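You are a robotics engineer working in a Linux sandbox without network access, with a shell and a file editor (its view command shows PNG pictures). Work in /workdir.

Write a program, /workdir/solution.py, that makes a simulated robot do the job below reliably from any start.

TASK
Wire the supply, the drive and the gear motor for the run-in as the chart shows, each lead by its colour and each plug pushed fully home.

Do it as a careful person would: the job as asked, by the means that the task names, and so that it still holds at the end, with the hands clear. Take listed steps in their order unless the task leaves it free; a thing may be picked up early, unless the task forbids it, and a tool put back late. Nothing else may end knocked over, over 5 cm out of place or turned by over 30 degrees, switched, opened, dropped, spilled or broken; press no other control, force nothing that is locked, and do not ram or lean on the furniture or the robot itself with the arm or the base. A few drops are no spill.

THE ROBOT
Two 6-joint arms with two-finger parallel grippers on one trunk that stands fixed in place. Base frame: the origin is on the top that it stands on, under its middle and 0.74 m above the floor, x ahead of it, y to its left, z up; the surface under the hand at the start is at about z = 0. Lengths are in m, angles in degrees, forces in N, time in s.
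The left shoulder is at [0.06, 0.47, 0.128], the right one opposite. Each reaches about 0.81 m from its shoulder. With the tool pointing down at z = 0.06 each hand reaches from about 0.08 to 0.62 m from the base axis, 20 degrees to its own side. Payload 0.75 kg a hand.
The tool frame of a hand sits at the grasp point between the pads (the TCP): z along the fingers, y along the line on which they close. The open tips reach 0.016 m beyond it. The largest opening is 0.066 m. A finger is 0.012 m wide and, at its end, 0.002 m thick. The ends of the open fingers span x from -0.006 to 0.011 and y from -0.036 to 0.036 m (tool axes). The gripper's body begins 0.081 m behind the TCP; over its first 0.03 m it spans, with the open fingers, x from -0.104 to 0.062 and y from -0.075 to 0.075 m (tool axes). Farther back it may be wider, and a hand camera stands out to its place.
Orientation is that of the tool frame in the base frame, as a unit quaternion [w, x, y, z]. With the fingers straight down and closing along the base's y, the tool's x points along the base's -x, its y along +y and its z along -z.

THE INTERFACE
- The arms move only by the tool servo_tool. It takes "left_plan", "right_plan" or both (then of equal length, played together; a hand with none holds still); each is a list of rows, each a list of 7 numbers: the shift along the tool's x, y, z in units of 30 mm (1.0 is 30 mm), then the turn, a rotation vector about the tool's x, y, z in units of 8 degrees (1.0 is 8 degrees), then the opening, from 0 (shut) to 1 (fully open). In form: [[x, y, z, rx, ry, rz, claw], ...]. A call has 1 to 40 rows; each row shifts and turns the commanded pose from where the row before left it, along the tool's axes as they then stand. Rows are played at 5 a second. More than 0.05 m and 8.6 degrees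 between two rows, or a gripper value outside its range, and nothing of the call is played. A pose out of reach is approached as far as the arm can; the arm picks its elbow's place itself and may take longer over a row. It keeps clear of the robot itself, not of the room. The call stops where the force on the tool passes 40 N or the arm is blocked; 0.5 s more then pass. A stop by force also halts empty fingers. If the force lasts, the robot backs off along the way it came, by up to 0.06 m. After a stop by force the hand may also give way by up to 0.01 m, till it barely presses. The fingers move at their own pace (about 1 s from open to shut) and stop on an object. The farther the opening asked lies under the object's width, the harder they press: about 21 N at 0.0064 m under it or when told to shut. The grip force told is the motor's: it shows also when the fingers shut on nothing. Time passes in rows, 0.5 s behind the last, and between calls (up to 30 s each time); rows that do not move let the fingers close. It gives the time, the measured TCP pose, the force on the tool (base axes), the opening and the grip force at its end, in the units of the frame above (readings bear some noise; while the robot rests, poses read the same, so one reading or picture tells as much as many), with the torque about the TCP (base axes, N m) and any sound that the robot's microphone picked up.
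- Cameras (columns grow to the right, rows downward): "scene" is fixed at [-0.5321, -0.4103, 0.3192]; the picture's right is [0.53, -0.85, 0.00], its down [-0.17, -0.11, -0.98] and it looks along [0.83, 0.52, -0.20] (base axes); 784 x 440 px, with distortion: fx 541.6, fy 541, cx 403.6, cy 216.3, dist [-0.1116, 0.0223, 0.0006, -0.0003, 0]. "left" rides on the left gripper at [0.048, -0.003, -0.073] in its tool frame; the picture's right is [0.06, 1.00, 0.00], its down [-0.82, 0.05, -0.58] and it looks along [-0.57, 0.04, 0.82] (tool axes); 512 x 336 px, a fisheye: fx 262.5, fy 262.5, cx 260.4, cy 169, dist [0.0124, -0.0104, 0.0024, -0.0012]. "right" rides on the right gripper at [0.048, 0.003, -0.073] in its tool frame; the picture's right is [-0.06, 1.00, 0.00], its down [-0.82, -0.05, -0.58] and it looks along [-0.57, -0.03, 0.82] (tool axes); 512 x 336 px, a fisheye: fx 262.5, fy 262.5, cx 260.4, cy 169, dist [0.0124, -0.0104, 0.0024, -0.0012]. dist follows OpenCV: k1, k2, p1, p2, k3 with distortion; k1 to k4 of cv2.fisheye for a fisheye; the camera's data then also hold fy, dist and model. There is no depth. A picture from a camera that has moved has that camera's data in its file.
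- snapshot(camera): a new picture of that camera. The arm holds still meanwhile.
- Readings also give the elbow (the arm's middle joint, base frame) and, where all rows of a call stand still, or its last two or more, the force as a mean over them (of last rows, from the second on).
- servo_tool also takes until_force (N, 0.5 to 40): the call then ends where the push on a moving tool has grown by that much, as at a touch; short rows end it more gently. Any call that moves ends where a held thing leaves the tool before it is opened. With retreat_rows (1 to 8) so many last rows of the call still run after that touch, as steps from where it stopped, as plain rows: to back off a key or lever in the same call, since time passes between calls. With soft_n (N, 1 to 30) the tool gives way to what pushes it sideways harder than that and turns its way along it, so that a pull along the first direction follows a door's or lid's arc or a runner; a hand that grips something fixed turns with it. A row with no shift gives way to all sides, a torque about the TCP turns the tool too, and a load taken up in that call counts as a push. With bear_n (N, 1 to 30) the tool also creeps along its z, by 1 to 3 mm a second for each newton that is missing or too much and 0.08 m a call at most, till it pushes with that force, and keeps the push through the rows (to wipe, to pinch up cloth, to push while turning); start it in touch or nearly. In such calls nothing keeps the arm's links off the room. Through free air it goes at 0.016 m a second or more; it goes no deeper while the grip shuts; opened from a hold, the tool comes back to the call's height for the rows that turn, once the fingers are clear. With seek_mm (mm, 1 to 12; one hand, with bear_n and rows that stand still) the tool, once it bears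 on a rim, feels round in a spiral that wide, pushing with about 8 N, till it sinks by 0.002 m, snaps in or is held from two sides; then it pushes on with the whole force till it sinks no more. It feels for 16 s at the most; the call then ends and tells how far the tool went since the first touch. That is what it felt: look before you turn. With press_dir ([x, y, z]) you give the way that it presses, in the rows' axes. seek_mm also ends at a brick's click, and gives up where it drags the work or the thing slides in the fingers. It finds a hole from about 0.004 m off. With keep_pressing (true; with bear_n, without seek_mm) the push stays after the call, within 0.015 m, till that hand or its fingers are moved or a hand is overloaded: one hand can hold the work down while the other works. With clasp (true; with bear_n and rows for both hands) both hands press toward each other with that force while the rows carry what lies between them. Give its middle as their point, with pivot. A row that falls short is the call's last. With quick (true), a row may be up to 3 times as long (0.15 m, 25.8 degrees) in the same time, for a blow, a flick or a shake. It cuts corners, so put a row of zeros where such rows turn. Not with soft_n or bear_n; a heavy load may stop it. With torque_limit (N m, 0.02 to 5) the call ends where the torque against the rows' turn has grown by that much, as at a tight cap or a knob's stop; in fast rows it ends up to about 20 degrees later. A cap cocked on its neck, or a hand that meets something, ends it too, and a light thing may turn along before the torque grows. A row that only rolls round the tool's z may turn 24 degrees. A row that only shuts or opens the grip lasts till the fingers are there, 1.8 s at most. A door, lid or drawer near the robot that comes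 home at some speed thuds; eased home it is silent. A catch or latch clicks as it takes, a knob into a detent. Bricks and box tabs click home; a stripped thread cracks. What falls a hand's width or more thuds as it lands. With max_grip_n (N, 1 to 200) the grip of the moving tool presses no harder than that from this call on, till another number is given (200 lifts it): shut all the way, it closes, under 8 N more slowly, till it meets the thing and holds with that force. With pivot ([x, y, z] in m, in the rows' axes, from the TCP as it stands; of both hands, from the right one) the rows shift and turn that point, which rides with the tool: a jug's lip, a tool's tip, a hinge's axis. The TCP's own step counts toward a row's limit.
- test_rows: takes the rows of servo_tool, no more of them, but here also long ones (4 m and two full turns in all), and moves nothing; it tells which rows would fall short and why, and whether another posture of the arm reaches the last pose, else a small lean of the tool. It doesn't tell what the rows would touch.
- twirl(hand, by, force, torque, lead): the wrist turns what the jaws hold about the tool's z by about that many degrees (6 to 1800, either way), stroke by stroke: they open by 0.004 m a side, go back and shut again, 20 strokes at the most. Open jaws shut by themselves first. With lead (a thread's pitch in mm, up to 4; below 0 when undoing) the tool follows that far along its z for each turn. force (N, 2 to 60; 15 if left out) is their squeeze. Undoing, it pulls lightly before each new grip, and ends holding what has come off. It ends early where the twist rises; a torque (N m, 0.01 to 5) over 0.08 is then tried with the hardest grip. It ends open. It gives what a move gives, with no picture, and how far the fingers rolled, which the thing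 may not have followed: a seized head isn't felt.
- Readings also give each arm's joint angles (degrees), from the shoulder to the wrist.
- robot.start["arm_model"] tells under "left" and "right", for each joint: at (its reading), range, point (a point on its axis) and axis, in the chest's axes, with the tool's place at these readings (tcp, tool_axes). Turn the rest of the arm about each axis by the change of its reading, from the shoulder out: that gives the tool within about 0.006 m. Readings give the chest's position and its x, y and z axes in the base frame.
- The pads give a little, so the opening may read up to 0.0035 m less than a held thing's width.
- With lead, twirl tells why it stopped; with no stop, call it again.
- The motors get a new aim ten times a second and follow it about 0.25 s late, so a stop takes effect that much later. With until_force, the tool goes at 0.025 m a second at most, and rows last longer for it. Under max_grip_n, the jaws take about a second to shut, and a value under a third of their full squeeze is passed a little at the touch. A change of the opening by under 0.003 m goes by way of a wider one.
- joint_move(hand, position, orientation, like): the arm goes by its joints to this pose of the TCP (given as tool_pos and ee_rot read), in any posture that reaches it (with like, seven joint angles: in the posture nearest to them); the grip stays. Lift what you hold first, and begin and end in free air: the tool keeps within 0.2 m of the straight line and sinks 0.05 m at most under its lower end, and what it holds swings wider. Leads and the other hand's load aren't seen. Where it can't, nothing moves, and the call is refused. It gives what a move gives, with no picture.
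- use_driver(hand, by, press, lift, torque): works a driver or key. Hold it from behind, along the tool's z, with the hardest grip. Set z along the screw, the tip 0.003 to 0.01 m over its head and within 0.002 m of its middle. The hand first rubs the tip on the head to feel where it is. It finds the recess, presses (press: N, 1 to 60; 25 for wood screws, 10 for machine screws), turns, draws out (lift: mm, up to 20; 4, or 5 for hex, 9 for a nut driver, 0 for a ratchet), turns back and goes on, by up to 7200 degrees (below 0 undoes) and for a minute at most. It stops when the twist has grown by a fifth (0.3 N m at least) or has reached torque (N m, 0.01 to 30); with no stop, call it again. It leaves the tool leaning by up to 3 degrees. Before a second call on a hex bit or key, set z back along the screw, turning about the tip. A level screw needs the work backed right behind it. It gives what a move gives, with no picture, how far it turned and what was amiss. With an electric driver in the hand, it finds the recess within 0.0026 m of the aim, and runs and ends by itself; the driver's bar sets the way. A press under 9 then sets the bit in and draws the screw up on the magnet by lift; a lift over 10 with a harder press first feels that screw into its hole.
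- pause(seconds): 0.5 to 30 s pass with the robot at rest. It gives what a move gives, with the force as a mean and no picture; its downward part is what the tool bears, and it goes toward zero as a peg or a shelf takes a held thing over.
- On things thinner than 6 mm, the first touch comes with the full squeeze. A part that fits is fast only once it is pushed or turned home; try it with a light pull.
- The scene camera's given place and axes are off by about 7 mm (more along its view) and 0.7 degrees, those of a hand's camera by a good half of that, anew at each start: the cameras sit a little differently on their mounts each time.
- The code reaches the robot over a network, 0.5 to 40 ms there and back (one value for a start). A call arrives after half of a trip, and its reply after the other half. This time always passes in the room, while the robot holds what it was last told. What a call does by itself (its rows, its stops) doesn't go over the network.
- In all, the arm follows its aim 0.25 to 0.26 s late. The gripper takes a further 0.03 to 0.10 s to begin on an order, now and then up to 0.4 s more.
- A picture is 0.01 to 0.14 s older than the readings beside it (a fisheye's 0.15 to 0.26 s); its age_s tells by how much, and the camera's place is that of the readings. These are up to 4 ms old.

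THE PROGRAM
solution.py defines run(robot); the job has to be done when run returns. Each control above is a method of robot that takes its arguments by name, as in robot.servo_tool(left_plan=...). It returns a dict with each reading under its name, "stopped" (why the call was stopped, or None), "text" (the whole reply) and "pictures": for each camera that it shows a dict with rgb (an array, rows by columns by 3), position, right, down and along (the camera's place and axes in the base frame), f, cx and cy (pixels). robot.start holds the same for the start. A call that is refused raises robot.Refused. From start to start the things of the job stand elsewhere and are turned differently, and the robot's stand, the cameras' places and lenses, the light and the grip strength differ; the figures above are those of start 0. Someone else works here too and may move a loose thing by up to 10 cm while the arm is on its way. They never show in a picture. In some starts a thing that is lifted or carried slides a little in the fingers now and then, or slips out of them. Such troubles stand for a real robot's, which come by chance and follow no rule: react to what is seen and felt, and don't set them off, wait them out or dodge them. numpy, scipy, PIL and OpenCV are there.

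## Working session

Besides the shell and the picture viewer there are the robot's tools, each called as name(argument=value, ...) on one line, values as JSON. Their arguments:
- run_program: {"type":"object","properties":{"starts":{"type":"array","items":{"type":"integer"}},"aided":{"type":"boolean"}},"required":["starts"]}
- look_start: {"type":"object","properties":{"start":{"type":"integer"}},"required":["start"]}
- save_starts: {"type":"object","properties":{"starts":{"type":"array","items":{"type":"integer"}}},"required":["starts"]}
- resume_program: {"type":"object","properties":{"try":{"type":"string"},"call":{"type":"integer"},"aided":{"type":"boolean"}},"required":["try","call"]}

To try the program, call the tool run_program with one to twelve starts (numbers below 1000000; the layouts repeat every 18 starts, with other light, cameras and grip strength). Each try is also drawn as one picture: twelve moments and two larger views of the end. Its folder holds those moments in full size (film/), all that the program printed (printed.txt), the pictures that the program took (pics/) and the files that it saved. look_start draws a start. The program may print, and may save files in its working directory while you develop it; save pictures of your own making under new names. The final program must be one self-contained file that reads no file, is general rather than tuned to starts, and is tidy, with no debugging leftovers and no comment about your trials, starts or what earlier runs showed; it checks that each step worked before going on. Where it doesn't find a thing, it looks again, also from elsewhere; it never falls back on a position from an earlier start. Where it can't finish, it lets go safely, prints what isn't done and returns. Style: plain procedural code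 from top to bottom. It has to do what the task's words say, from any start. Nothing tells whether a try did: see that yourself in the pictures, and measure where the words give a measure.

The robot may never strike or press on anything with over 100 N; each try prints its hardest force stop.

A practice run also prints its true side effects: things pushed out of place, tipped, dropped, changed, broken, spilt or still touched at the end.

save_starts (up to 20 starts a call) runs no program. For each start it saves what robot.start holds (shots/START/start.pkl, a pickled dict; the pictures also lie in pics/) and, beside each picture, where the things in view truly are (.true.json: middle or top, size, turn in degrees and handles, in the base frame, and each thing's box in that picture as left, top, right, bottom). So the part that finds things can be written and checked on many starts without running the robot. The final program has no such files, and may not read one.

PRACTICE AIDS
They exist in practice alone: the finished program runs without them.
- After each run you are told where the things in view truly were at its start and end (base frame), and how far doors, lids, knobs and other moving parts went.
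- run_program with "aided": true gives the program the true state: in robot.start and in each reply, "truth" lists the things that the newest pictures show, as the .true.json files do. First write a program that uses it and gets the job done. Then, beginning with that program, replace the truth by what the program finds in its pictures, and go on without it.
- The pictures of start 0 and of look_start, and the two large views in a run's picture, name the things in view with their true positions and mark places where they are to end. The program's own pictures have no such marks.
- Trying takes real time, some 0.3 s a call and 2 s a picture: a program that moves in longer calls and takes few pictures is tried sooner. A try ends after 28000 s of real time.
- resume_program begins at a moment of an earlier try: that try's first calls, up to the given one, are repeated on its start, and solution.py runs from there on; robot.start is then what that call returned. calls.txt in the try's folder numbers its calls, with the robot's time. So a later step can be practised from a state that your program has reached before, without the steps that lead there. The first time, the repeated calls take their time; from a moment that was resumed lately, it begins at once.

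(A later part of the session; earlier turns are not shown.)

```bash
cd /workdir; cat src/i_pick.py
```

```text
# ---------------------------------------------------------------- choosing a grip

def on_bench(pose, cable):
    """The pose, raised or lowered so that the fingertips stand just above the bench as they hold."""
    width, gap = (2 * CABLE_RADIUS, -0.0005) if cable else (0.018, 0.001)
    lowest = min(apply(pose, FINGERTIPS + [0, side * width / 2, 0])[:, 2].min() for side in (1, -1))
    up = [0, 0, 1] - pose[1][:, 1] * pose[1][2, 1]
    return moved(pose, up / up[2] * (gap - lowest))


def grip_pose(grip):
    """The tool's pose with its pads on both sides of the grip's spot, or a little behind it."""
    axes = grip["spot"][1] @ rot_z(grip["swing"]) @ rot_x(grip["roll"]) @ tool_axes(0, grip["pitch"])
    return on_bench((apply(grip["spot"], [-grip["back"], 0, 0]) - axes @ PAD, axes), grip["cable"])


def backed_off(pose, distance):
    return moved(pose, -distance * pose[1][:, 2])


def held_pose(pose, grip, opening=None):
    """Where in the tool's frame a lying plug comes to sit as the fingers shut on it at this pose.

    The square plug may stay caught by its edges, as the opening then tells.
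    """
    plug, across = grip["plug"], pose[1][:, 1] * np.sign(np.cos(np.radians(grip["swing"])))
    flat = unit(across * [1, 1, 0])
    middle = middle_of(plug) - flat * (across @ (middle_of(plug) - pose[0])) / (across @ flat)
    along = np.cross(flat, [0, 0, 1])
    held = middle + along * BODY_LENGTH / 2, np.c_[along, across, np.cross(along, across)]
    if grip["colour"] == "green":
        askew = roll_of(plug) - roll_of(held)
        held = rolled(held, askew if opening is None else np.copysign(np.interp(opening, *EDGE_GRIPS), askew))
    return compose(invert(pose), held)


def stretch(job, hand, place):
    """A cost for working far from the shoulder, where the arm is soft."""
    return max(0, np.linalg.norm(place - apply(job[hand]["footing"], shoulder(hand))) - 0.45) / 0.1


def remoteness(job, place):
    """A cost for a place on the bench that an upright hand can hardly reach."""
    return 5 * max(0, min(stretch(job, hand, place) for hand in HANDS) - 0.7)


def crowd_cost(job, colour, spot, swing, width):
    """A cost for other leads between the fingers or under them."""
    frame = spot[0], rot_z(heading_of(spot) + swing)
    crowd = [crowding(job, colour, apply(frame, [[x, side * (width + y), 0] for x in (-0.009, -0.002, 0.005) for y in reach]))
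             for reach in ((-width, 0.002, 0.005), (0.007, 0.01)) for side in (1, -1)]
    return 8 * max(crowd[:2]) + max(crowd)


def grips_on(job, colour, plug, spot, cable, swings, pitches, rolls):
    """Ways to take hold of a spot, each with a cost for being askew, crowded or tried in vain before."""
    width = 0.002 if cable else plug[0][2]
    for swing in swings:
        crowd, askew = crowd_cost(job, colour, spot, swing, width), abs(wrap(2 * swing)) / 2
        opening = 2 * width + (0.009 if crowd > 0.15 else 0.016) + 0.0003 * askew
        for hand, pitch, roll in itertools.product(HANDS, pitches, rolls):
            grip = {"hand": hand, "colour": colour, "plug": plug, "spot": spot, "cable": cable, "width": width, "opening": opening,
                    "swing": swing, "pitch": pitch, "roll": roll, "back": 0.0, "socket": None, "crowd": crowd}
            place, axes = grip_pose(grip)
            again = sum(0.7 + 2.0 * (np.trace(axes.T @ failed[1]) > 2.95) for failed in job["failed"]
                        if np.linalg.norm(failed[0] - place) < 0.012)
            grip["cost"] = (crowd + 5 * under_arcs(job, wired(job), spot[0]) + again + stretch(job, hand, place)
                            + askew / 15 + abs(pitch - pitches[0]) / 20 + (roll / 15) ** 2
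                            + (colour == "green") * (2.0 if cable else abs(roll) / 15))
            yield grip


def within_reach(job, grip, pose, margin=0.004):
    """Joint angles for gripping at this pose if the hand can come in along its fingers, else None."""
    q = feasible(job, grip["hand"], pose, grip["opening"], margin)
    above = None if q is None else feasible(job, grip["hand"], backed_off(pose, APPROACH), grip["opening"], 2 * margin)
    return q if above is not None and abs(above - q).max() < 60 else None


def serves_socket(job, grip):
    """Whether the hand can take the plug with this grip and bring it home, even if it tilts a little in the fingers."""
    pose = grip_pose(grip)
    q = within_reach(job, grip, pose)
    if q is None:
        return False
    grip = dict(grip, wound=wound_heading(job, grip["hand"], q))
    return all(entry_for(job, grip, tilted(held_pose(pose, grip, opening), tilt), margin)
               for tilt, opening, margin in ((0.0, None, 0.003), (-2.5, 0.0, 0.001), (2.5, 0.0, 0.001)))


def body_spot(plug):
    """The middle of a plug's body, with axes square to the faces that stand most upright."""
    return middle_of(plug), rot_z(heading_of(plug)) @ rot_x(wrap(4 * roll_of(plug)) / 4)


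def body_grips(job, colour, plug, swings, pitches, rolls):
    return list(grips_on(job, colour, plug, body_spot(plug), False, swings, pitches, rolls))


def rear_hold(pitch):
    """How far behind its middle an upright hand holds a plug, to stay clear of the face."""
    return 0.009 * ramp(abs(pitch), 14, 5)


def pushing_grips(job, colour, plug, name, swings, rolls):
    """Grips for taking a plug to this socket.  With the hand turned round, its camera barely sees the socket."""
    facing = body_grips(job, colour, plug, swings, (19, 25, 30, 14, 9, 5), rolls)
    turned = body_grips(job, colour, plug, np.add(swings, 180), (-27, -21), rolls)
    return [dict(grip, socket=name, back=rear_hold(grip["pitch"]), cost=grip["cost"] + rear_hold(grip["pitch"]) / 0.02 + extra)
            for grips, extra in ((facing, 0.0), (turned, 2.2)) for grip in grips]


def is_caught(job, colour, plug):
    """Whether the last plug of a lead lies in another's arc, which its cable would hook on the way to the socket."""
    names = open_sockets(job, colour)
    return len(names) == 1 and any(beyond_arc(job, other, middle_of(plug)) < 0 < beyond_arc(job, other, before_socket(names[0]))
                                   for other in wired(job))


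def plugging_grip(job, colour):
    """The best grip that takes a plug of this lead straight to its socket, or None."""
    grips, dearest = [], 4.5 + 1.5 * max(0, job["setbacks"][colour] - PATIENCE)
    for plug in (plug for plug in next_plugs(job, colour) if not on_its_side(plug) and not towing_plugs(job, colour)):
        name = socket_for(job, colour, plug)
        for grip in pushing_grips(job, colour, plug, name, (0, 8, -8, 16, -16, 27, -27), (0, 5, -5, 11, -11, 18, -18)):
            cost = grip["cost"] + stretch(job, grip["hand"], socket_place(name)) + 5 * is_caught(job, colour, plug)
            if cost < dearest:
                grips.append(dict(grip, cost=cost))
    return next((grip for grip in sorted(grips, key=lambda grip: grip["cost"]) if serves_socket(job, grip)), None)


def shifting_grip(job, colour):
    """The best grip, on a plug or on the cable near it, for laying that plug in a better place; or None."""
    grips, spots, seen = [], cable_spots(job, colour), plugs_to_take(job, colour)
    swings, rolls = (0, 180, 20, -20, 160, -160, 38, -38, 142, -142), (0, 10, -10, 20, -20, 28, -28)
    for plug in seen or [hidden_plug(job, colour)]:
        goal = before_socket(socket_for(job, colour, plug))
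        found = body_grips(job, colour, plug, swings, (10, -5, 25, 38), rolls[:5]) if seen else []
        for spot, score in spots:
            apart = np.linalg.norm(spot[0] - apply(plug, [-BODY_LENGTH - RELIEF_LENGTH, 0, 0]))
            if 0.008 < apart < 0.14:
                found += [dict(grip, cost=grip["cost"] + 2 - score + apart / 0.03)
                          for grip in grips_on(job, colour, plug, spot, True, swings, (0, 15, 30), rolls)]
        caught, places = is_caught(job, colour, plug), resting_places(job, colour, plug)
        grips += [(dict(grip, cost=grip["cost"] + 8 * (caught and across_arcs(job, grip["spot"][0], goal))), places) for grip in found if places]
    grips.sort(key=lambda pair: pair[0]["cost"])
    reachable, best = (pair for pair in grips if within_reach(job, pair[0], grip_pose(pair[0])) is not None), (np.inf, None)
    for grip, places in itertools.islice(reachable, 25):
        if grip["cost"] + places[0][0] < best[0] - 0.5:
            cost = grip["cost"] + resting_pose(job, grip, places)[0]
            best = (cost, grip) if cost < best[0] else best
    return best[1]


def waiting_cost(job, colour, name, plug):
    """How poor a place it is for a plug to lie in until it is taken to this socket."""
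    middle = middle_of(plug)
    by_robot = ramp(robot_distance(apply(bench_pose(job["bench"]), middle)), 0.075, 0.04)
    return (abs(middle[0] + 0.11) / 0.05 + abs(middle[1] - SOCKETS[name][1]) / 0.12 + 3 * by_robot + remoteness(job, middle)
            + 12 * crowding(job, colour, apply(plug, ROOM_POINTS)) + 5 * under_arcs(job, wired(job), middle))


def in_leash(names, plug):
    """Whether a plug can lie here without its cable pulling at the other end, which is in one of these sockets."""
    return all(np.linalg.norm(apply(plug, [-0.06, 0, 0]) - before_socket(name)) < 0.24 for name in names)


def towed_plug(job, colour, plug):
    """The lead's other plug, if that one is to go in next but lies far from the lead's arm; moving this one draws it near."""
    hand = min(HANDS, key=lambda hand: sum(stretch(job, hand, socket_place(name)) for name in job["chart"][colour]))
    return next((other for other in next_plugs(job, colour) if job["setbacks"][colour] < PATIENCE
                 and stretch(job, hand, other[0]) > max(1.2, stretch(job, hand, plug[0]) + 0.5)), None)


def towing_plugs(job, colour):
    return [plug for plug in free_plugs(job, colour) if towed_plug(job, colour, plug)]


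def plugs_to_take(job, colour):
    return towing_plugs(job, colour) or next_plugs(job, colour)


def overshoot(start, goal):
    """How far beyond and above its place a towing plug is led before it is laid down."""
    return 0.06 * unit((goal[0] - start[0]) * [1, 1, 0]) + [0, 0, 0.07]


def trailing_pose(towed, plug, target):
    return dragged(middle_of(towed), apply(plug, BEHIND), apply(target, BEHIND) + overshoot(plug, target))


def can_be_plugged(job, colour, name, plug):
    return any(serves_socket(job, grip) for grip in pushing_grips(job, colour, plug, name, (0,), (0,)))


def resting_places(job, colour, plug):
    """Poses in the open to which a plug could be moved, the best first.

    Each comes with its cost and with a test of whether the lead can then be plugged in.
    """
    towed, anchors = towed_plug(job, colour, plug), filled_sockets(job, colour)
    name, others, places = socket_for(job, colour, towed or plug), [other for other in COLOURS if other != colour], []
    grid = (np.arange(-0.03, -0.16, -0.03), np.arange(-0.54, 0.55, 0.03)) if towed else (np.arange(-0.08, -0.17, -0.02), np.arange(-0.3, 0.31, 0.03))
    for x, y, heading in itertools.product(*grid, range(-90, 91, 30)):
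        target = lying(np.array([x, y]) + rot_z(heading)[:2, 0] * BODY_LENGTH / 2, heading, LYING_HEIGHT)
        way, turned = np.linalg.norm(middle_of(target) - middle_of(plug)), abs(wrap(heading - heading_of(plug)))
        if way > 0.025 and in_leash(anchors, target) and not (towed and turned > 35):
            waiting = trailing_pose(towed, plug, target) if towed else target
            cost = (waiting_cost(job, colour, name, waiting) + curl_cost(colour, anchors, target) + way / (0.5 if towed else 0.1)
                    + turned / 50 + abs(heading) / 150 + 3 * under_arcs(job, others, middle_of(waiting)))
            places.append((cost, target, functools.cache(lambda waiting=waiting: towed or can_be_plugged(job, colour, name, waiting))))
    return sorted(places, key=lambda place: place[0])


def resting_pose(job, grip, places):
    """The cost and the tool's pose for laying the gripped end in the best of these places that the hand can get to."""
    hand, pose = grip["hand"], grip_pose(grip)
    wound = wound_heading(job, hand, joints_for(job, hand, pose))
    plug = lying(grip["plug"][0], heading_of(grip["plug"]) + wrap(2 * grip["swing"]) / 2, LYING_HEIGHT)
    places = [(cost + 6 * across_arcs(job, pose[0], middle_of(target)), target, serves) for cost, target, serves in places]
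    for cost, target, serves in sorted(places, key=lambda place: place[0])[:80]:
        rest = on_bench(compose(compose(target, invert(plug)), pose), grip["cable"])
        q = within_reach(job, grip, rest)
        if q is not None and abs(wound_heading(job, hand, q) - wound) < 150 and serves():
            return cost, rest
    return np.inf, pose


# ---------------------------------------------------------------- picking up and laying down

def find_again(job, grip, view):
    """The grip, set right by a close view; None if the lead is no longer there."""
    notice(job, view)
    if grip["cable"]:
        spots = [(None, spot) for spot, _ in cable_spots(job, grip["colour"])]
    else:
        spots = [(plug, body_spot(plug)) for plug, _ in job["lying"][grip["colour"]] if not (grip["socket"] and on_its_side(plug))]
    for plug, spot in sorted(spots, key=lambda pair: np.linalg.norm(pair[1][0] - grip["spot"][0])):
        turned = wrap(heading_of(spot) - heading_of(grip["spot"]))
        turned = wrap(2 * turned) / 2 if grip["cable"] else turned
        if np.linalg.norm(spot[0] - grip["spot"][0]) < 0.012 and max(abs(turned), abs(roll_of(spot) - roll_of(grip["spot"]))) < 15:
            return dict(grip, plug=plug or grip["plug"], spot=(spot[0], rot_z(turned) @ grip["spot"][1]))
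    return None


def take_hold(job, grip):
    """Come down on the spot and shut the fingers; gives the grip as taken, or None where nothing is rightly held."""
    hand, colour = grip["hand"], grip["colour"]
    work_with(job, hand)
    job["failed"].append(grip_pose(grip))
    if not go(job, hand, joints_for(job, hand, backed_off(grip_pose(grip), APPROACH)), 0.044, 0.01):
        note("no way to the grip")
        return None
    grip = find_again(job, grip, look(job, hand))
    if grip is None or within_reach(job, grip, grip_pose(grip), -0.001) is None:
        note("not there" if grip is None else "no longer in reach", [(middle_of(plug)[:2].round(3).tolist(), round(heading_of(plug)), round(roll_of(plug)), round(float(share), 2)) for plug, share in job["lying"][colour]])
        return None
    if crowd_cost(job, colour, grip["spot"], grip["swing"], grip["width"]) > grip["crowd"] + 3:
        note("crowded", crowd_cost(job, colour, grip["spot"], grip["swing"], grip["width"]), grip["crowd"])
        return None
    if not slide(job, hand, backed_off(grip_pose(grip), 0.024), grip["opening"] + 0.004):
        return None
    if not grip["cable"]:
        view = look(job, hand)
        plug, share = fit_lying(view, camera_of(job, view), colour, grip["plug"])
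        note("close fit", round(share, 2), ((plug[0] - grip["plug"][0]) * 1000).round(1), round(heading_of(plug) - heading_of(grip["plug"]), 1))
        if share > 0.7 and on_its_side(plug) and grip["socket"]:
            job["lying"][colour] = distinct([(plug, 1.1)] + job["lying"][colour])
            return None
        if share > 0.4:
            plug = on_edge(plug, roll_of(grip["plug"]))
            grip = dict(grip, plug=plug, spot=body_spot(plug))
    if slide(job, hand, backed_off(grip_pose(grip), 0.006), grip["opening"]) and shut_on(job, grip):
        return dict(grip, wound=wound_heading(job, hand, job[hand]["q"]))
    let_go(job, hand, grip["opening"])
    return None


def shut_on(job, grip):
    """Shut the fingers at the bench, or ever higher for a cable that hangs in the air; True if they hold.

    The lower finger of a rolled hand stands lower while open, so such a hand comes fully down only as it shuts.
    """
    hand, pose = grip["hand"], grip_pose(grip)
    dip = grip["cable"] * (grip["opening"] / 2 - grip["width"]) * abs(pose[1][2, 1])
    for rise in (0.0, 0.014, 0.028, 0.042) if grip["cable"] else (0.0,):
        if not slide(job, hand, moved(pose, [0, 0, rise or dip]), 0.016 if rise else None, rest=3 if rise else 1, learn=0.0):
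            break
        if rise or dip < 0.0005:
            send(job, hand, [], 0.0, rest=5)
        else:
            slide(job, hand, pose, 0.0, rest=5, learn=0.0)
        note("shut", rise, job[hand]["opening"], ((tool(job, hand)[0] - pose[0]) * 1000).round(1))
        if job[hand]["opening"] > 0.0008:
            return holds(job, grip)
    return False


def holds(job, grip):
    squarely = grip["socket"] and not (grip["colour"] == "green" and abs(grip["roll"]) > 5)
    low, high = (0.0008, 0.008) if grip["cable"] else (0.012, 0.0164 if squarely else 0.022)
    return low < job[grip["hand"]]["opening"] < high


def let_go(job, hand, opening):
    """Ease off, open the fingers and draw them away."""
    if job[hand]["unsure"]:
        take_over(job, hand, 0.0)
    follow(job, hand, [job[hand]["q"]], learn=0.0)
    send(job, hand, [], opening, rest=4)
    draw_back(job, hand)


def draw_back(job, hand):
    place, axes = tool(job, hand)
    for way in (-axes[:, 2], np.array([0, 0, 1.0]), unit([-1, 0, 2])):
        pose = place + way * max(0.045, (CARRY_HEIGHT - place[2]) / way[2]), axes
        if feasible(job, hand, pose, job[hand]["opening"], 0.002) is not None:
            return slide(job, hand, pose)
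    return False


def lay_down(job, grip):
    hand, colour, towed = grip["hand"], grip["colour"], towed_plug(job, grip["colour"], grip["plug"])
    pose = resting_pose(job, grip, resting_places(job, colour, grip["plug"]))[1]
    note("lay down at", pose[0], tool_angles(pose[1]), "towing" if towed else "")
    if towed:
        job["expected"][colour] = middle_of(trailing_pose(towed, grip["plug"], (pose[0], grip["plug"][1])))
        beyond = feasible(job, hand, moved(pose, overshoot(grip["plug"], pose)), 0.02, 0.008)
        if beyond is not None:
            go(job, hand, beyond, margin=0.008)
    above = joints_for(job, hand, backed_off(pose, APPROACH))
    if above is not None and go(job, hand, above, margin=0.008):
        slide(job, hand, moved(pose, [0, 0, 0.001]), learn=0.0)
    let_go(job, hand, grip["opening"] + 0.004)


# ---------------------------------------------------------------- rolling the square plug off its side

def neck_pose(plug, swing, roll):
    """The tool's pose with its pads on both sides of a lying plug's strain relief, rolled about it."""
    axes = rot_z(heading_of(plug)) @ rot_x(roll) @ tool_axes(swing)
    return apply(on_edge(plug, 0), NECK) - axes @ NECK_PAD, axes


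def clear_of(pose):
    return moved(backed_off(pose, 0.016), [0, 0, 0.03])


def clear_posture(job, hand, pose):
    """Joint angles for a grip on the neck if the hand can come and go there, else None."""
    for each in (backed_off(pose, 0.016), clear_of(pose)):
        if feasible(job, hand, each, NECK_OPENING, 0.002) is None:
            return None
    return feasible(job, hand, pose, NECK_OPENING, 0.001)


def rolling_move(job, colour, plug, hands):
    """The best (hand, swing, angle, pose to take, pose to let go) for rolling a plug flat by its neck, or None.

    The plug stays flat only if its cable ends up drawn out, unbent and untwisted, so both ways round are tried in turn.
    """
    name, anchors, neck, options = socket_for(job, colour, plug), filled_sockets(job, colour), (apply(plug, NECK), plug[1]), []
    if crowd_cost(job, colour, neck, 0, 0.004) > 3 or under_arcs(job, wired(job), neck[0]) > 0.5:
        return None
    needed = 84 if abs(roll_of(plug)) > 60 else 48
    takes = [(hand, swing, first) for hand, swing, first in itertools.product(hands, (0, 180), range(-44, 45, 11))
             if clear_posture(job, hand, neck_pose(plug, swing, first)) is not None]
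    for ahead, aside in itertools.product(np.arange(0, 0.161, 0.02), np.arange(-0.06, 0.061, 0.015)):
        target = lying(apply(on_edge(plug, 0), [ahead, aside, 0]), heading_of(plug) + np.degrees(aside / 0.22), LYING_HEIGHT)
        if ahead > 0 and not (anchors and in_leash(anchors, target)):
            continue
        cost = waiting_cost(job, colour, name, target) + curl_cost(colour, anchors, target) + np.hypot(ahead, aside) / 0.08
        for (hand, swing, first), last in itertools.product(takes, range(-44, 45, 11)):
            if 44 <= abs(last - first) <= needed + 7 and (last - first) * job["last roll"] <= 0:
                options.append((cost + (needed - abs(last - first)) / 15 + (last > first) + stretch(job, hand, neck[0]) + swing / 360,
                                hand, swing, first, last, target))
    for _, hand, swing, first, last, target in sorted(options, key=lambda option: option[0]):
        take, rest = neck_pose(plug, swing, first), neck_pose(target, swing, last)
        q = clear_posture(job, hand, rest)
        if q is not None and abs(q - joints_for(job, hand, take)).max() < 150:
            return hand, swing, last - first, take, rest
    return None


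def look_down_on(job, hand, place, heading):
    goal = nearest_posture(job, hand, np.r_[place[:2], 0.075], heading, 10, 0.044, 0.01)
    if goal is not None and go(job, hand, goal, 0.044, 0.01):
        notice(job, look(job, hand))


def roll_flat(job, colour):
    """If the plug to be taken next lies on its side and can be rolled where it is, do that and give True."""
    plug = next(iter(next_plugs(job, colour)), None)
    if plug is None or not on_its_side(plug) or is_caught(job, colour, plug):
        return False
    move = rolling_move(job, colour, plug, HANDS)
    if move is None:
        return False
    hand, heading = move[0], heading_of(plug) + move[1]
    work_with(job, hand)
    look_down_on(job, hand, middle_of(plug), heading)
    plug = next(iter(next_plugs(job, colour)), None)
    move = plug and on_its_side(plug) and rolling_move(job, colour, plug, [hand])
    if move and go(job, hand, joints_for(job, hand, clear_of(move[3])), NECK_OPENING, 0.006):
        job["last roll"], take, rest = move[2:]
        note("ROLL", hand, middle_of(plug)[:2].round(3), round(heading_of(plug)), round(roll_of(plug)), tool_angles(take[1]).round(), rest[0].round(3), tool_angles(rest[1]).round())
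        if all(slide(job, hand, backed_off(take, back), learn=0.6 * (back > 0)) for back in (0.016, 0.006, 0.0)):
            send(job, hand, [], 0.0, rest=5)
        note("neck", job[hand]["opening"], job[hand]["force"])
        if 0.003 < job[hand]["opening"] < 0.01 and slide(job, hand, moved(take, [0, 0, 0.02])):
            if go(job, hand, joints_for(job, hand, moved(rest, [0, 0, 0.02])), margin=0.004):
                slide(job, hand, moved(rest, [0, 0, -0.001]), learn=0.0)
        pose = tool(job, hand)
        send(job, hand, [], NECK_OPENING, rest=4)
        slide(job, hand, backed_off(pose, 0.016), learn=0.0)
        slide(job, hand, clear_of(pose))
        job["failed"] = []
        job["lying"][colour] = [fit for fit in job["lying"][colour] if fit[0] is not plug]
        job["expected"][colour] = rest[0]
        look_down_on(job, hand, rest[0] + 0.02 * plug[1][:, 0], heading)
        note("now", [(middle_of(plug)[:2].round(3).tolist(), round(heading_of(plug)), round(roll_of(plug)), round(float(share), 2)) for plug, share in job["lying"][colour]])
    return True


NECK = np.array([-BODY_LENGTH - 0.008, 0.0, 0.0])
NECK_PAD = np.array([0.003, 0.0, 0.0115])
NECK_OPENING = 0.016
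FINGERTIPS = np.array([[-0.002, 0.0, 0.0152], [0.0085, 0.0, 0.0162]])
PAD = np.array([0.003, 0.0, 0.0105])
EDGE_GRIPS = ((0.0153, 0.0162, 0.0173, 0.0191, 0.0203, 0.0208), (0, 5, 10, 20, 30, 40))
APPROACH = 0.06
CARRY_HEIGHT = 0.085
ROOM_POINTS = np.array([[x, y, 0] for x in np.arange(-0.04, 0.011, 0.005) for y in np.arange(-0.018, 0.019, 0.004)])
```

```bash
cd /workdir; cat src/j_insert.py; cat dev/hook.py; cat dev/build.sh
```

```text
# ---------------------------------------------------------------- plugging in

def sharp_camera(job, view):
    """The camera's pose, set right by the discs that the view shows."""
    discs = disc_edges(view, camera_of(job, view), 8)
    if not discs:
        return camera_of(job, view)

    def residual(x):
        misses = disc_misses(view, camera_of(job, dict(view, q=view["q"] + x)), discs)
        return (misses + job[view["hand"]]["errors"][17]) / EDGE_NOISE

    return camera_of(job, dict(view, q=view["q"] + least_squares(residual, np.zeros(6), np.zeros(6), np.full(6, 0.1))))


def aim_pose(colour, name, held, roll, gap):
    """The tool's pose that has the held plug square before a socket, the pin's tip this far from the face."""
    return compose((socket_place(name) - [gap + PIN_LENGTH[colour], 0, 0], rot_x(roll)), invert(held))


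def entry_for(job, grip, held, margin):
    """The best roll, stand-off and lift with which the hand can bring the held plug home, or None.

    The wrist may not turn so far from where it took the plug that it winds up the cable.
    """
    hand, colour, name, best = grip["hand"], grip["colour"], grip["socket"], (np.inf, None)
    for roll, (stand_off, lift) in itertools.product((0,) if colour == "green" else ENTRY_ROLLS, STAND_OFFS[int(grip["pitch"] < 0):]):
        cost = abs(roll) / 20 + (STAND_OFFS[0][0] - stand_off) / 0.006
        home = aim_pose(colour, name, held, roll, -PIN_LENGTH[colour])
        q = feasible(job, hand, home, 0.024, margin) if cost < best[0] else None
        if q is not None and abs(wound_heading(job, hand, q) - grip["wound"]) < grip.get("most turn", 165):
            before = aim_pose(colour, name, held, roll, stand_off)
            joints = [q] + [feasible(job, hand, moved(before, [0, 0, rise]), 0.024, margin) for rise in (0, lift)]
            if all(each is not None for each in joints) and np.ptp(joints, axis=0).max() < 40:
                best = min(best, (cost + softness(joints[1]), (roll, stand_off, lift)), key=lambda option: option[0])
    return best[1]


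def beside_disc(view, camera, name):
    """The view without the socket's disc, against which a plug of the same colour has no outline."""
    rim = project(view, apply(invert(camera), disc_rim(name, radius=DISC_RADIUS + 0.0015)))
    return dict(view, open=cv2.fillPoly(view["open"].copy(), [np.round(rim).astype(np.int32)], 0))


def see_held(job, grip, held, touching):
    """The plug's pose in the hand, if it is made out, and how far the tip's true place is off the arm's reading.

    The plug is taken to sit as before unless it fits clearly better tilted, or slid away.
    """
    hand, colour = grip["hand"], grip["colour"]
    view = look(job, hand)
    camera = sharp_camera(job, view)
    view = beside_disc(view, camera, grip["socket"])
    true_tool = compose(camera, invert(camera_in_tool(job[hand])))
    fits, rise, roll = [], 0.0012 if touching else 0.0004, 2.0 if colour == "green" else 0.1
    loose = [0.005, 0.0005, 0.002, 3 * roll, 12, 3], (14, 8, 4, 3, 3)
    for doubt, tilt, spread, reaches in ((0.0, 0, [0.002, 0.0004, rise, roll, 0.4, 1], (6, 3, 3)),
                                         (0.1, 0, [0.002, 0.0004, rise, roll, 5, 1], (7, 4, 3)),
                                         (0.2, 0, *loose), (0.25, 22, *loose), (0.25, -22, *loose)):
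        plug, share = fit_plug(view, colour, camera, compose(true_tool, tilted(held, tilt)), spread, reaches, touching)
        fits.append((share - doubt, compose(invert(true_tool), plug)))
        note("   held", round(share, 2), *show_held(fits[-1][1]))
        if share > 0.85:
            break
    share, held = max(fits, key=lambda fit: fit[0])
    tip = apply(held, [PIN_LENGTH[colour], 0, 0])
    note("   tip", ((apply(true_tool, tip) - socket_place(grip["socket"])) * 1000).round(1), "off", ((apply(tool(job, hand), tip) - apply(true_tool, tip)) * 1000).round(1))
    return (held if share > 0.25 and holds(job, grip) else None), apply(tool(job, hand), tip) - apply(true_tool, tip)


def line_up(job, hand, pose, tip):
    """Creep up to a pose until the tip is in line with its place there."""
    for back in (0.003, 0.001, 0.0, 0.0, 0.0):
        if not follow(job, hand, [job[hand]["q"] + nudge_for(job, hand, moved(pose, [-back, 0, 0]), tip)], learn=0.35):
            return
        miss = apply(tool(job, hand), tip) - apply(pose, tip)
        if back < 0.002 and np.linalg.norm(miss[1:]) < 0.0004:
            return


def push_home(job, hand, pose, tip):
    """Push the tip in, counted from its pose at the face, until it bears up; gives its depth and if it snapped home."""
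    already, lean, snapped = len(job["heard"]), np.zeros(3), False
    depth = command = (apply(tool(job, hand), tip) - apply(pose, tip))[0]
    while command < 0.045:
        command += 0.002 if snapped else 0.0035
        free = slide(job, hand, moved(pose, lean + [command, 0, 0]), learn=0.0)
        depth = (apply(tool(job, hand), tip) - apply(pose, tip))[0]
        note("   push", round(command * 1000), ((apply(tool(job, hand), tip) - apply(pose, tip)) * 1000).round(1), job[hand]["force"], (lean * 1000).round(1))
        most_push, most_lead = (15, 0.015) if snapped else (12, 0.012) if depth < 0.0035 else (19, 0.026)
        snapped = "snap" in job["heard"][already:]
        if not free or -job[hand]["footing"][1][0] @ job[hand]["force"] > most_push or command - depth > most_lead:
            break
        if depth > 0.0025 and not snapped:
            lean -= (apply(tool(job, hand), PAD) - apply(pose, PAD)) * [0, 0.7, 0.7]
    return depth, snapped


def carry(job, hand, held, goal):
    job[hand]["load"] = [np.r_[apply(held, [x, 0, 0]), radius] for x, radius in ((0.008, 0.005), (-0.007, 0.008), (-0.03, 0.008))]
    arrived = go(job, hand, goal, margin=0.008)
    job[hand]["load"] = []
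    return arrived


def dragged(end, start, goal):
    """The pose in which a lead's free end comes to lie as the cable is led from one place to another."""
    for place in np.linspace(start, goal, 8):
        apart = (end - place) * [1, 1, 0]
        end = place + unit(apart) * min(np.linalg.norm(apart), np.sqrt(LEASH ** 2 - place[2] ** 2) - 0.06)
    return lying(end + unit(apart) * BODY_LENGTH / 2, np.degrees(np.arctan2(apart[1], apart[0])), LYING_HEIGHT)


def pull_through(job, grip, held, end):
    """Draw the lead out and up, so that its other end slides from under the rest and comes to lie before its socket.

    The cable leaves the held plug straight back.  Turned far while it hangs, it would roll the square plug over.
    """
    hand, colour = grip["hand"], grip["colour"]
    name = next(name for name in job["chart"][colour] if name != grip["socket"])
    start, own = middle_of(grip["plug"]), SOCKETS[grip["socket"]][1]
    side, options = np.sign(own - SOCKETS[name][1]), []
    above = [other for other in wired(job) if beyond_arc(job, other, np.linspace(start, end, 20)).min() < -0.005]
    below = [other for other in wired(job) if other not in above]
    for x, out, z, heading in itertools.product((-0.07, -0.1, -0.13), np.arange(0, 0.17, 0.02), np.arange(0.09, 0.27, 0.025), (78, 60, 40, 0)):
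        plug = lying(np.array([x, own + side * out]) + rot_z(side * heading)[:2, 0] * BODY_LENGTH / 2, side * heading, z)
        trailing = dragged(end, apply(grip["plug"], BEHIND), apply(plug, BEHIND))
        caught = any(beyond_arc(job, other, middle_of(trailing)) * beyond_arc(job, other, before_socket(name)) < 0 for other in above)
        propped = max(under_arcs(job, below, apply(trailing, [-back, 0, 0])) for back in (0.06, 0.09, 0.12))
        twist = abs(wrap(heading_of(trailing) + 180 - side * heading)) * z / (2.5 if colour == "green" else 15)
        options.append((waiting_cost(job, colour, name, trailing) + 5 * caught + 2.5 * propped + twist
                        + curl_cost(colour, [grip["socket"]], trailing) + z / 0.25 + out / 0.3 + abs(x + 0.1) / 0.2, plug, trailing))
    for _, plug, trailing in sorted(options, key=lambda option: option[0]):
        goal = feasible(job, hand, compose(plug, invert(held)), 0.02, 0.02)
        if goal is not None and abs(wound_heading(job, hand, goal) - wound_heading(job, hand, job[hand]["q"])) < 180:
            note("pull", start[:2], "to", middle_of(plug), round(heading_of(plug)), "end", end[:2], "->", middle_of(trailing)[:2], round(heading_of(trailing)))
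            job["expected"][colour] = middle_of(trailing)
            return carry(job, hand, held, goal)
    return True


def plug_in(job, grip, held):
    """Carry the held plug to its socket and push it home; True if it snapped in."""
    hand, colour, name = grip["hand"], grip["colour"], grip["socket"]
    entry = entry_for(job, grip, held, 0.002) or entry_for(job, grip, held, -0.003)
    if entry is None:
        return False
    roll, stand_off, lift = entry
    arrived = carry(job, hand, held, joints_for(job, hand, moved(aim_pose(colour, name, held, roll, stand_off), [0, 0, lift])))
    checkpoint(job, grip=grip, held=held)
    for offset in SEARCH if arrived else ():
        if not (holds(job, grip) and slide(job, hand, aim_pose(colour, name, held, roll, stand_off))):
            break
        held, off = see_held(job, grip, held, False)
        if held is None or feasible(job, hand, aim_pose(colour, name, held, roll, -PIN_LENGTH[colour]), 0.024, -0.004) is None:
            note("   lost, or no room to push")
            break
        tip = apply(held, [PIN_LENGTH[colour], 0, 0])
        pose = moved(aim_pose(colour, name, held, roll, 0), off + np.r_[0, offset])
        slide(job, hand, moved(pose, [-0.009, 0, 0]))
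        line_up(job, hand, moved(pose, [-0.002, 0, 0]), tip)
        depth, snapped = push_home(job, hand, pose, tip)
        if snapped:
            return True
        held = see_held(job, grip, held, depth < 0.003)[0] or held
    return False


def plug_gap(job, view, colour, name):
    """How far the plug's body stands off its socket in a view; None where the socket holds no plug."""
    camera = sharp_camera(job, view)
    home = socket_place(name), np.eye(3)
    plug, share = fit_plug(beside_disc(view, camera, name), colour, camera, home, [0.003, 0.0005, 0.0002, 3, 1, 2], (7, 4, 3))
    shown = lead_likeness(sample(view["image"], project(view, apply(compose(invert(camera), home), BODY_POINTS[2:]))), colour).mean()
    note("   home?", name, round(share, 2), round(shown, 2), ((plug[0] - socket_place(name)) * 1000).round(1), turn_of(plug[1]).round(1))
    return -plug[0][0] if share > 0.35 else 0.0 if shown > 0.5 else None


def checking_grips(job, colour, name):
    """Ways for a hand to hover over a socket, ready to press its plug: the hand, the plug's pose in it and its roll."""
    plug, without = lying(np.zeros(2), 0, LYING_HEIGHT), dict(job, plugged=[other for other in job["plugged"] if other != name])
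    hands = sorted(HANDS, key=lambda each: stretch(job, each, socket_place(name)) + 0.8 * (each != job["working"]))
    for hand, pitch in itertools.product(hands, (27, 18, 9, 5)):
        grip = {"hand": hand, "colour": colour, "socket": name, "plug": plug, "spot": body_spot(plug), "cable": False,
                "swing": 0, "pitch": pitch, "roll": 0, "back": rear_hold(pitch), "wound": 0, "most turn": np.inf}
        held = held_pose(grip_pose(grip), grip)
        entry = entry_for(without, grip, held, 0.0)
        for back in () if entry is None else (0.05, 0.04, 0.06):
            home = aim_pose(colour, name, held, entry[0], -PIN_LENGTH[colour])
            above = feasible(job, hand, backed_off(home, back), 0.034, 0.002)
            if above is not None:
                yield hand, held, entry[0], above


def confirm(job, colour, name):
    """Look at a socket, and press its plug home if it stands off; True if the plug is in."""
    pressed = False
    for hand, held, roll, above in itertools.islice(checking_grips(job, colour, name), 3):
        work_with(job, hand)
        if not go(job, hand, above, 0.034, 0.008):
            continue
        gap = plug_gap(job, look(job, hand), colour, name)
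        if gap is not None and gap < (0.003 if pressed else 0.0013):
            return True
        if gap is not None:
            at_face, pressed = aim_pose(colour, name, held, roll, 0), True
            pose = moved(at_face, [PIN_LENGTH[colour] - gap, 0, 0])
            if slide(job, hand, backed_off(pose, 0.006)) and slide(job, hand, pose):
                send(job, hand, [], 0.0, rest=5)
                push_home(job, hand, at_face, apply(held, [PIN_LENGTH[colour], 0, 0]))
            let_go(job, hand, 0.026)
    return False


STAND_OFFS = ((0.028, 0.03), (0.018, 0.025), (0.012, 0.01))
ENTRY_ROLLS = (0, 10, -10, 20, -20, 30, -30, 40, -40, 48, -48)
LEASH = 0.315
BEHIND = np.array([-0.115, 0.0, 0.0])
SEARCH = 0.0013 * np.array([(0, 0), (0, 0), (0, 1), (0, -1), (1, 0), (-1, 0)])


# ---- dev only
import pickle, time, traceback
np.set_printoptions(precision=4, suppress=True, linewidth=200)
LOG = []
LAST = {}
class Proxy:
    def __init__(s, robot):
        s.r = robot; s.start = robot.start; s.Refused = robot.Refused; s.n = 0
    def __getattr__(s, name):
        f = getattr(s.r, name)
        def call(**kw):
            s.n += 1
            r = f(**kw)
            if r.get('truth'): LAST['truth'] = r['truth']
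            if 'time' in r: LAST['time'] = r['time']
            if name != 'snapshot':
                LAST['reply'] = r
                if name != 'test_rows': LAST['moved'] = s.n
                LOG.append(('call', s.n, name, kw, {k: v for k, v in r.items() if k not in ('pictures', 'truth')}))
                odd = [k for k in r if 'reach' in k or 'sound' in k or 'hear' in k]
                if r.get('stopped') or odd: say('   !! call', s.n + LAST.get('n0', 0), r.get('stopped'), [(k, r[k]) for k in odd])
            LAST['n'] = s.n
            return r
        return call
_look = look
import copy
NOTES = []
def say(*a): NOTES.append(' '.join(str(x) for x in a))
def note(*a): say('[%s]' % (LAST.get('n', 0) + LAST.get('n0', 0)), *a)
def show_held(pose):
    pose = compose((np.zeros(3), tool_axes(0)), pose)
    return (pose[0] * 1000).round(1), Rotation.from_matrix(pose[1]).as_euler('ZYX', degrees=True).round(1)
def show_grip(g):
    return g['hand'], g['colour'], g['socket'], 'cable' if g['cable'] else 'body', g['spot'][0][:2].round(3), round(heading_of(g['spot'])), 's/p/r', g['swing'], g['pitch'], g['roll'], 'open %.3f cost %.1f' % (g['opening'], g['cost'])
def state(job, full=False):
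    st = {k: copy.deepcopy(v) for k, v in job.items() if k not in ('robot', 'views', 'map', *HANDS)}
    st['views'] = []
    if full: st['map'] = {c: m.astype(np.float32) for c, m in job['map'].items()}
    for h in HANDS: st[h] = {k: (bool(v) if k == 'fingers' else copy.deepcopy(v)) for k, v in job[h].items()}
    return st
def look(job, hand):
    LAST['truth'] = None
    v = _look(job, hand)
    v['n'] = LAST['n']
    LOG.append(('view', LAST['n'], v, state(job), LAST['truth']))
    LAST['job'] = job
    return v
def checkpoint(job, **extra):
    st = state(job, True); st.update(extra)
    n = LAST.get('moved', 0) + LAST.get('n0', 0)
    pickle.dump(st, open('check%d.pkl' % n, 'wb')); say('checkpoint', n)
def restore(robot, run, n):
    job = pickle.load(open('/workdir/runs/%s/check%d.pkl' % (run, n), 'rb')); job['robot'] = robot; job.setdefault('last roll', 0); LAST['n0'] = n
    take_reading(job, robot.start)
    return job
def dump():
    open('notes.txt', 'w').write('\n'.join(NOTES) + '\n')
    out = [(e[0], e[1], {k: x for k, x in e[2].items() if k not in ('image', 'open')}, *e[3:]) if e[0] == 'view' else e for e in LOG]
    if 'job' in LAST: out.append(('end', LAST['n'], state(LAST['job'])))
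    pickle.dump(out, open('log.pkl', 'wb'))
_run = run
def run(robot):
    t = time.process_time()
    try:
        _run(Proxy(robot))
    except Exception:
        print(traceback.format_exc()[-1500:])
    finally:
        dump(); print('cpu %.0f s, robot time %s, calls %s' % (time.process_time() - t, LAST.get('time'), LAST.get('n')))
#!/bin/bash
# usage: build.sh [experiment.py ...]   (dev build with logging hook)
cd /workdir; cat src/*.py "$@" dev/hook.py > solution.py; python3 -c "import ast;ast.parse(open('solution.py').read())" && wc -l solution.py
```

```bash
cd /workdir; cat /tmp/l.sh /tmp/v2.py /tmp/c.py; sed -n 1,140p runs/036_start11/notes.txt | cut -c1-170
```

```text
#!/bin/bash
# short log
grep -v "^checkpoint\|   push\|held\|home?\|close fit\|  tip\|'snap'" runs/$1/notes.txt | sed 's/open 0.0.. //; s/ s\/p\/r//' | cut -c1-${2:-125}
import sys; sys.path.insert(0,'/workdir/dev')
from lib import *
ims=[]
for spec in sys.argv[1:]:
    run,ns=spec.split(':'); job,V,C=load(run); ns=eval('[%s]'%ns)
    for n in ns:
        v=min(V,key=lambda v:abs(v['n']-n))
        ims.append(label(np.clip(v['rgb'][...,::-1]*1.25,0,255).astype(np.uint8).copy(),'%s %d %s'%(run[4:],v['n'],v['hand'])))
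mont(ims,cols=3)
import sys; sys.path.insert(0,'/workdir/dev')
from lib import *
job,V,C=load(sys.argv[1]); a,b=int(sys.argv[2]),int(sys.argv[3])
for c in C:
    if a<=c[1]<=b:
        h='left' if 'left_plan' in c[3] or c[3].get('hand')=='left' else 'right'
        take_reading(job,c[4]); p=tool(job,h)
        print(c[1],c[2],h,len(c[3].get(h+'_plan',[])),p[0],tool_angles(p[1]).round(0),'q',job[h]['q'].round(0),'open',job[h]['opening'],job[h]['force'],c[4]['stopped'] or '',c[4].get('heard',''))
checkpoint 41
[42] == LEAD black 0 [0, 0, 0, 0] {'red': 8.1, 'black': 3.5, 'orange': 3.6, 'green': 12.8}
[42] GRIP right black None body [-0.052  0.156] 93 s/p/r 0 10 -10 open 0.031 cost 1.2
[48] close fit 1.0 [0.7 0.5 0. ] -0.2
[51] shut 0.0 0.0139 [ 0.3  0.5 -1.6]
[52] lay down at [-0.0622  0.4511  0.0197] [ 91.7538   9.8466 -10.1511] towing
checkpoint 58
[58] == LEAD orange 0 [0, 1, 0, 0] {'red': 7.7, 'black': 5.5, 'orange': 3.6, 'green': 12.8}
[58] GRIP left orange None body [-0.136 -0.179] -99 s/p/r 0 10 -20 open 0.024 cost 3.6
[63] close fit 1.0 [0.2 0.  0. ] -0.2
[66] shut 0.0 0.015 [-0.5  0.4  0.4]
[67] lay down at [-0.0253 -0.5111  0.0205] [-86.5488   9.3913 -20.2836] towing
checkpoint 73
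[73] == LEAD orange 0 [0, 1, 1, 0] {'red': 7.7, 'black': 5.5, 'orange': 5.2, 'green': 9.4}
[76] survey left -0.11 0.21 0 [([-0.073, -0.217], 130, 0, 1.0)]
[78] survey left -0.11 0.06 0 [([-0.073, -0.217], 130, 0, 1.0)]
[78] GRIP left orange MOTOR body [-0.073 -0.217] 130 s/p/r 0 5 0 open 0.024 cost 3.7
[82] close fit 1.0 [-0.2 -0.1  0. ] 0.1
[85] shut 0.0 0.0139 [-0.2  0.8  4.3]
checkpoint 87
[89]    held 0.98 [ 19.5   0.5 -16.8] [1.1 5.5 0.1]
[89]    tip [-16.4  -0.7  -1.3] off [ 0.2 -0.6 -0.5]
[96]    push 1 [0.9 0.4 0.2] [10.6 -9.7 -1.7] [0. 0. 0.]
[97]    push 4 [2.1 0.4 0.2] [ 12.9 -11.5  -3.7] [0. 0. 0.]
[98]    held 0.65 [ 18.7   0.8 -14.5] [1.5 5.5 0.1]
[98]    held 0.64 [ 18.5   0.8 -14.8] [1.4 7.3 0.1]
[98]    held 0.62 [ 18.1   0.8 -13.4] [1.5 6.1 0.1]
[98]    held 0.57 [ 17.9   0.9 -14. ] [1.6 9.4 0.3]
[98]    held 0.65 [19.   1.1 -9.9] [  2.  -15.8  -0.2]
[98]    tip [ 1.4 -0.6  2.2] off [-0.1 -0.3 -0.3]
[100]    held 0.8 [ 18.4   0.2 -14.9] [0.4 5.8 0. ]
[100]    held 0.83 [ 18.3   0.2 -15.2] [0.4 8.3 0. ]
[100]    held 0.84 [ 18.2   0.2 -15.5] [ 0.4 10.  -0. ]
[100]    held 0.83 [ 17.3   0.3 -15. ] [ 0.5 13.6 -0.2]
[100]    held 0.82 [ 18.6   0.2 -15.6] [0.4 8.  0.2]
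[100]    tip [-18.7   0.6   0.4] off [ 0.1 -0.1 -0. ]
[104]    push 0 [-0.2 -0.7  0.8] [ 8.  -6.2 -1.5] [0. 0. 0.]
[105]    push 4 [ 0.7 -0.9  1.2] [ 9.  -6.5 -3.5] [0. 0. 0.]
[106]    push 7 [ 1.7 -0.8  1.2] [12.3 -8.8 -1.9] [0. 0. 0.]
[107]    held 0.65 [ 18.2   0.7 -13.3] [1.1 5.8 0.1]
[107]    held 0.63 [ 18.1   0.8 -14. ] [1.3 7.6 0.1]
[107]    held 0.64 [ 18.    0.8 -13.3] [1.3 7.  0.1]
[107]    held 0.63 [ 17.9   0.8 -13.5] [1.3 8.4 0.3]
[107]    held 0.64 [ 18.4   0.9 -11. ] [ 1.4 -2.4 -0.1]
[107]    tip [ 0.8 -1.3  3. ] off [ 0.7  0.1 -0.2]
[109]    held 0.82 [ 18.1   0.2 -13.7] [0.2 5.9 0. ]
[109]    held 0.96 [ 17.4   0.4 -15.4] [ 0.6 13.5  0. ]
[109]    tip [-20.1   2.   -3.2] off [-0.1 -0.4  0. ]
[116]    push 2 [ 0.  -0.2 -0.6] [ 13.9 -11.4  -1.9] [0. 0. 0.]
[117]    held 0.55 [ 17.7   0.5 -16.2] [ 0.8 13.4  0.1]
[117]    held 0.57 [ 18.1   0.3 -15. ] [ 0.5  9.4 -0. ]
[117]    held 0.57 [ 18.4   0.3 -14.4] [ 0.4  6.  -0. ]
[117]    held 0.57 [ 18.1   0.4 -15.2] [0.6 9.3 0. ]
[117]    held 0.55 [ 18.5  -0.  -13.7] [-0.1  5.   0. ]
[117]    tip [0.2 0.2 0.6] off [ 0.2 -0.2 -0.4]
[119]    held 0.87 [ 17.4   0.  -16.4] [-0.  13.6 -0.1]
[119]    tip [-18.    1.8   3.9] off [-0.2 -0.3 -0.1]
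[126]    push 1 [-0.4  0.1  1.1] [ 3.7 -3.6 -4.3] [0. 0. 0.]
[127]    push 4 [ 1.1 -0.1  1.1] [ 13.6 -11.2  -1.5] [0. 0. 0.]
[128]    held 0.52 [ 17.5  -0.1 -15.4] [-0.2 13.5 -0.2]
[128]    held 0.54 [ 17.8   0.2 -14.7] [ 0.2  9.9 -0.1]
[128]    held 0.5 [ 18.    0.2 -13.9] [ 0.2  7.2 -0.1]
[128]    held 0.5 [ 17.7   0.2 -14.5] [ 0.2 10.2 -0. ]
[128]    held 0.57 [ 18.1   0.2 -13.7] [ 0.2  5.3 -0.1]
[128]    tip [ 0.4 -0.7  0.9] off [ 0.2 -0.4 -0.4]
[130]    held 0.9 [ 17.1   0.1 -15.5] [ 0.1 13.6 -0.1]
[130]    tip [-18.    1.9   3.5] off [ 0.  -0.2 -0.4]
[137]    push 1 [-0.1 -0.1 -2.1] [ 9.7 -8.8 -5.5] [0. 0. 0.]
[138]    push 5 [ 0.5 -0.5 -1.4] [ 17.5 -14.2  -4.2] [0. 0. 0.]
[139]    held 0.59 [ 17.2   0.6 -14.7] [ 1.1 13.5  0.1]
[139]    held 0.6 [ 17.6   0.5 -13.4] [0.9 8.5 0. ]
[139]    held 0.63 [ 17.8   0.5 -12.6] [0.9 5.6 0. ]
[139]    held 0.62 [ 17.4   0.6 -13.6] [1.  9.7 0.3]
[139]    held 0.64 [ 17.4   0.5 -13.8] [ 0.9 10.2 -0.1]
[139]    tip [ 0.4  1.  -0.7] off [-0.  -0.3 -0.1]
[141]    held 0.85 [ 17.2   0.3 -14.8] [ 0.5 13.5 -0. ]
[141]    tip [-19.    2.    6.6] off [-0.1 -0.1 -0. ]
[148]    push 1 [-0.2  1.1 -0.2] [ 14.9 -14.1  -2.6] [0. 0. 0.]
[149]    held 0.57 [ 17.3   0.6 -15.6] [ 1.1 13.4  0.1]
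[149]    held 0.62 [ 17.8   0.6 -14.4] [1.  8.9 0.1]
[149]    held 0.62 [ 17.9   0.7 -14.1] [1.2 7.  0.1]
[149]    held 0.62 [ 17.8   0.7 -14.7] [1.1 9.3 0.2]
[149]    held 0.65 [ 18.    0.6 -14. ] [ 1.   6.6 -0. ]
[149]    tip [ 0.2  0.8 -0.4] off [-0.1 -0.3 -0.3]
[150] lay down at [-0.1    -0.3069  0.0179] [90.  5.  0.] 
checkpoint 155
[155] == LEAD black 0 [0, 1, 2, 0] {'red': 8.1, 'black': 3.5, 'orange': 5.9, 'green': 9.7}
[158] survey right -0.11 0.21 0 [([-0.061, 0.155], -105, 0, 1.0), ([-0.063, 0.456], 66, 0, 1.0)]
[158] GRIP right black - body [-0.061  0.155] -105 s/p/r 0 9 11 open 0.031 cost 4.0
[162] close fit 1.0 [0.4 0.2 0. ] 0.1
[165] shut 0.0 0.0142 [-0.2 -0.3  1.7]
checkpoint 167
[169]    held 0.83 [ 15.3  -0.4 -17.2] [-0.7  9.4 -0.1]
[169]    held 0.85 [ 15.3  -0.4 -17.4] [-0.8 10.7 -0.1]
[169]    tip [-28.3  -0.4  -0. ] off [0.3 0.7 0.1]
[173]    push 0 [ 0.6 -0.6  0.2] [10.5  6.6 -0.5] [0. 0. 0.]
[174]    push 4 [2.  0.4 0.2] [ 7.6  6.4 -3.2] [0. 0. 0.]
[175]    push 7 [3.6 0.1 0.3] [12.6  7.9 -1.9] [0. 0. 0.]
[176]    push 11 [6.9 0.2 0.2] [13.4  8.6 -1.9] [ 0.  -0.3 -0.3]
[177]    push 14 [7.6 0.4 0.3] [10.7  8.3 -3.8] [ 0.  -0.7 -0.6]
[178]    push 18 [8.3 0.5 0.4] [14.2  9.6 -2.8] [ 0.  -1.4 -1. ]
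[179]    push 21 [8.8 0.6 0.7] [18.4 11.5 -3.1] [ 0.  -2.3 -1.5]
[180]    push 25 [9.  0.6 0.7] [16.5  8.9 -4.6] [ 0.  -3.4 -2.3]
[181]    push 28 [9.2 0.7 0.8] [24.3 13.1 -1.7] [ 0.  -4.8 -3.3]
[182]    held 0.72 [ 15.5  -0.3 -17.1] [-0.6  9.4 -0.1]
[182]    held 0.74 [ 15.4  -0.3 -17.3] [-0.5 10.5 -0.1]
[182]    held 0.67 [ 14.6   0.2 -14.9] [ 0.3 10.   0. ]
[182]    held 0.67 [ 14.4  -0.  -14.4] [-0.2 10.3  0.1]
[182]    held 0.68 [ 15.1   0.2 -14.7] [ 0.4  7.  -0.2]
[182]    tip [9.2 0.9 0.9] off [0.6 0.6 0.1]
[184]    held 0.83 [ 15.1  -0.2 -17.2] [-0.1  9.5 -0. ]
[184]    held 0.86 [ 15.1  -0.2 -17.3] [-0.2 10.4 -0. ]
[184]    tip [-29.   -1.1  -0.1] off [0.5 0.7 0. ]
[191]    push 1 [ 0.7  0.1 -0.1] [ 9.5  7.3 -1.6] [0. 0. 0.]
[192]    push 5 [2.7 0.3 0.2] [10.3  7.6 -1.9] [0. 0. 0.]
[193]    push 8 [4.6 0.5 0.2] [ 6.8  4.4 -2.3] [ 0.  -0.3 -0.1]
[194]    push 12 [7.2 0.2 0.3] [13.7 10.7 -2.7] [ 0.  -0.8 -0.4]
[195]    push 15 [7.5 0.2 0.4] [15.8 10.  -2.5] [ 0.  -1.3 -0.7]
[196]    push 19 [8.2 0.6 0.6] [16.  10.4 -2.5] [ 0.  -1.9 -1.3]
[197]    push 22 [8.8 1.1 0.9] [14.5  8.8 -3.6] [ 0.  -2.9 -2. ]
[198]    push 26 [9.  1.  0.9] [18.8 10.1 -3.3] [ 0.  -4.3 -3. ]
[199]    push 29 [9.2 1.  0.9] [20.7  9.6 -2.1] [ 0.  -5.8 -4.1]
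[200]    held 0.7 [ 15.3  -0.  -17. ] [-0.   9.4 -0. ]
[200]    held 0.66 [ 15.5  -0.2 -16.6] [-0.3  7.9 -0.1]
[200]    held 0.68 [ 14.7   0.  -14.1] [-0.1  7.5 -0. ]
[200]    held 0.7 [ 14.3   0.  -14.1] [-0.2  9.5 -0.1]
[200]    held 0.73 [ 15.    0.  -13.8] [ 0.1  4.8 -0. ]
[200]    tip [9.2 1.4 1. ] off [0.6 0.7 0.1]
[202]    held 0.86 [ 14.9  -0.1 -17.2] [-0.1  9.5 -0. ]
[202]    tip [-28.8  -1.1  -0.6] off [0.4 0.7 0.1]
[207]    push 2 [ 0.9  0.4 -0.8] [ 9.5  7.1 -1.9] [0. 0. 0.]
[208]    push 6 [ 2.8  0.3 -0.8] [11.8  9.2 -1.9] [0. 0. 0.]
[209]    push 9 [ 5.8  0.5 -0.6] [12.4  8.2 -4. ] [ 0.  -0.2  0.5]
[210]    push 13 [ 7.1  0.4 -0.6] [14.2 10.6 -4.9] [ 0.  -0.7  0.9]
[211]    push 16 [ 7.8  1.1 -0. ] [17.7 11.1 -4. ] [ 0.  -1.2  1.1]
[212]    push 20 [8.1 1.2 0.1] [18.6 11.8 -4.4] [ 0.  -2.4  0.9]
[213]    push 23 [8.3 1.3 0.3] [15.5  8.9 -6.1] [ 0.  -3.8  0.6]
[214]    push 27 [8.5 1.3 0.6] [15.7  6.3 -5.2] [ 0.  -5.4 -0.1]
[215]    push 30 [8.7 1.4 0.6] [25.7 11.  -3.5] [ 0.  -7.2 -0.9]
[216]    held 0.65 [ 15.    0.2 -17. ] [0.4 9.5 0.1]
```

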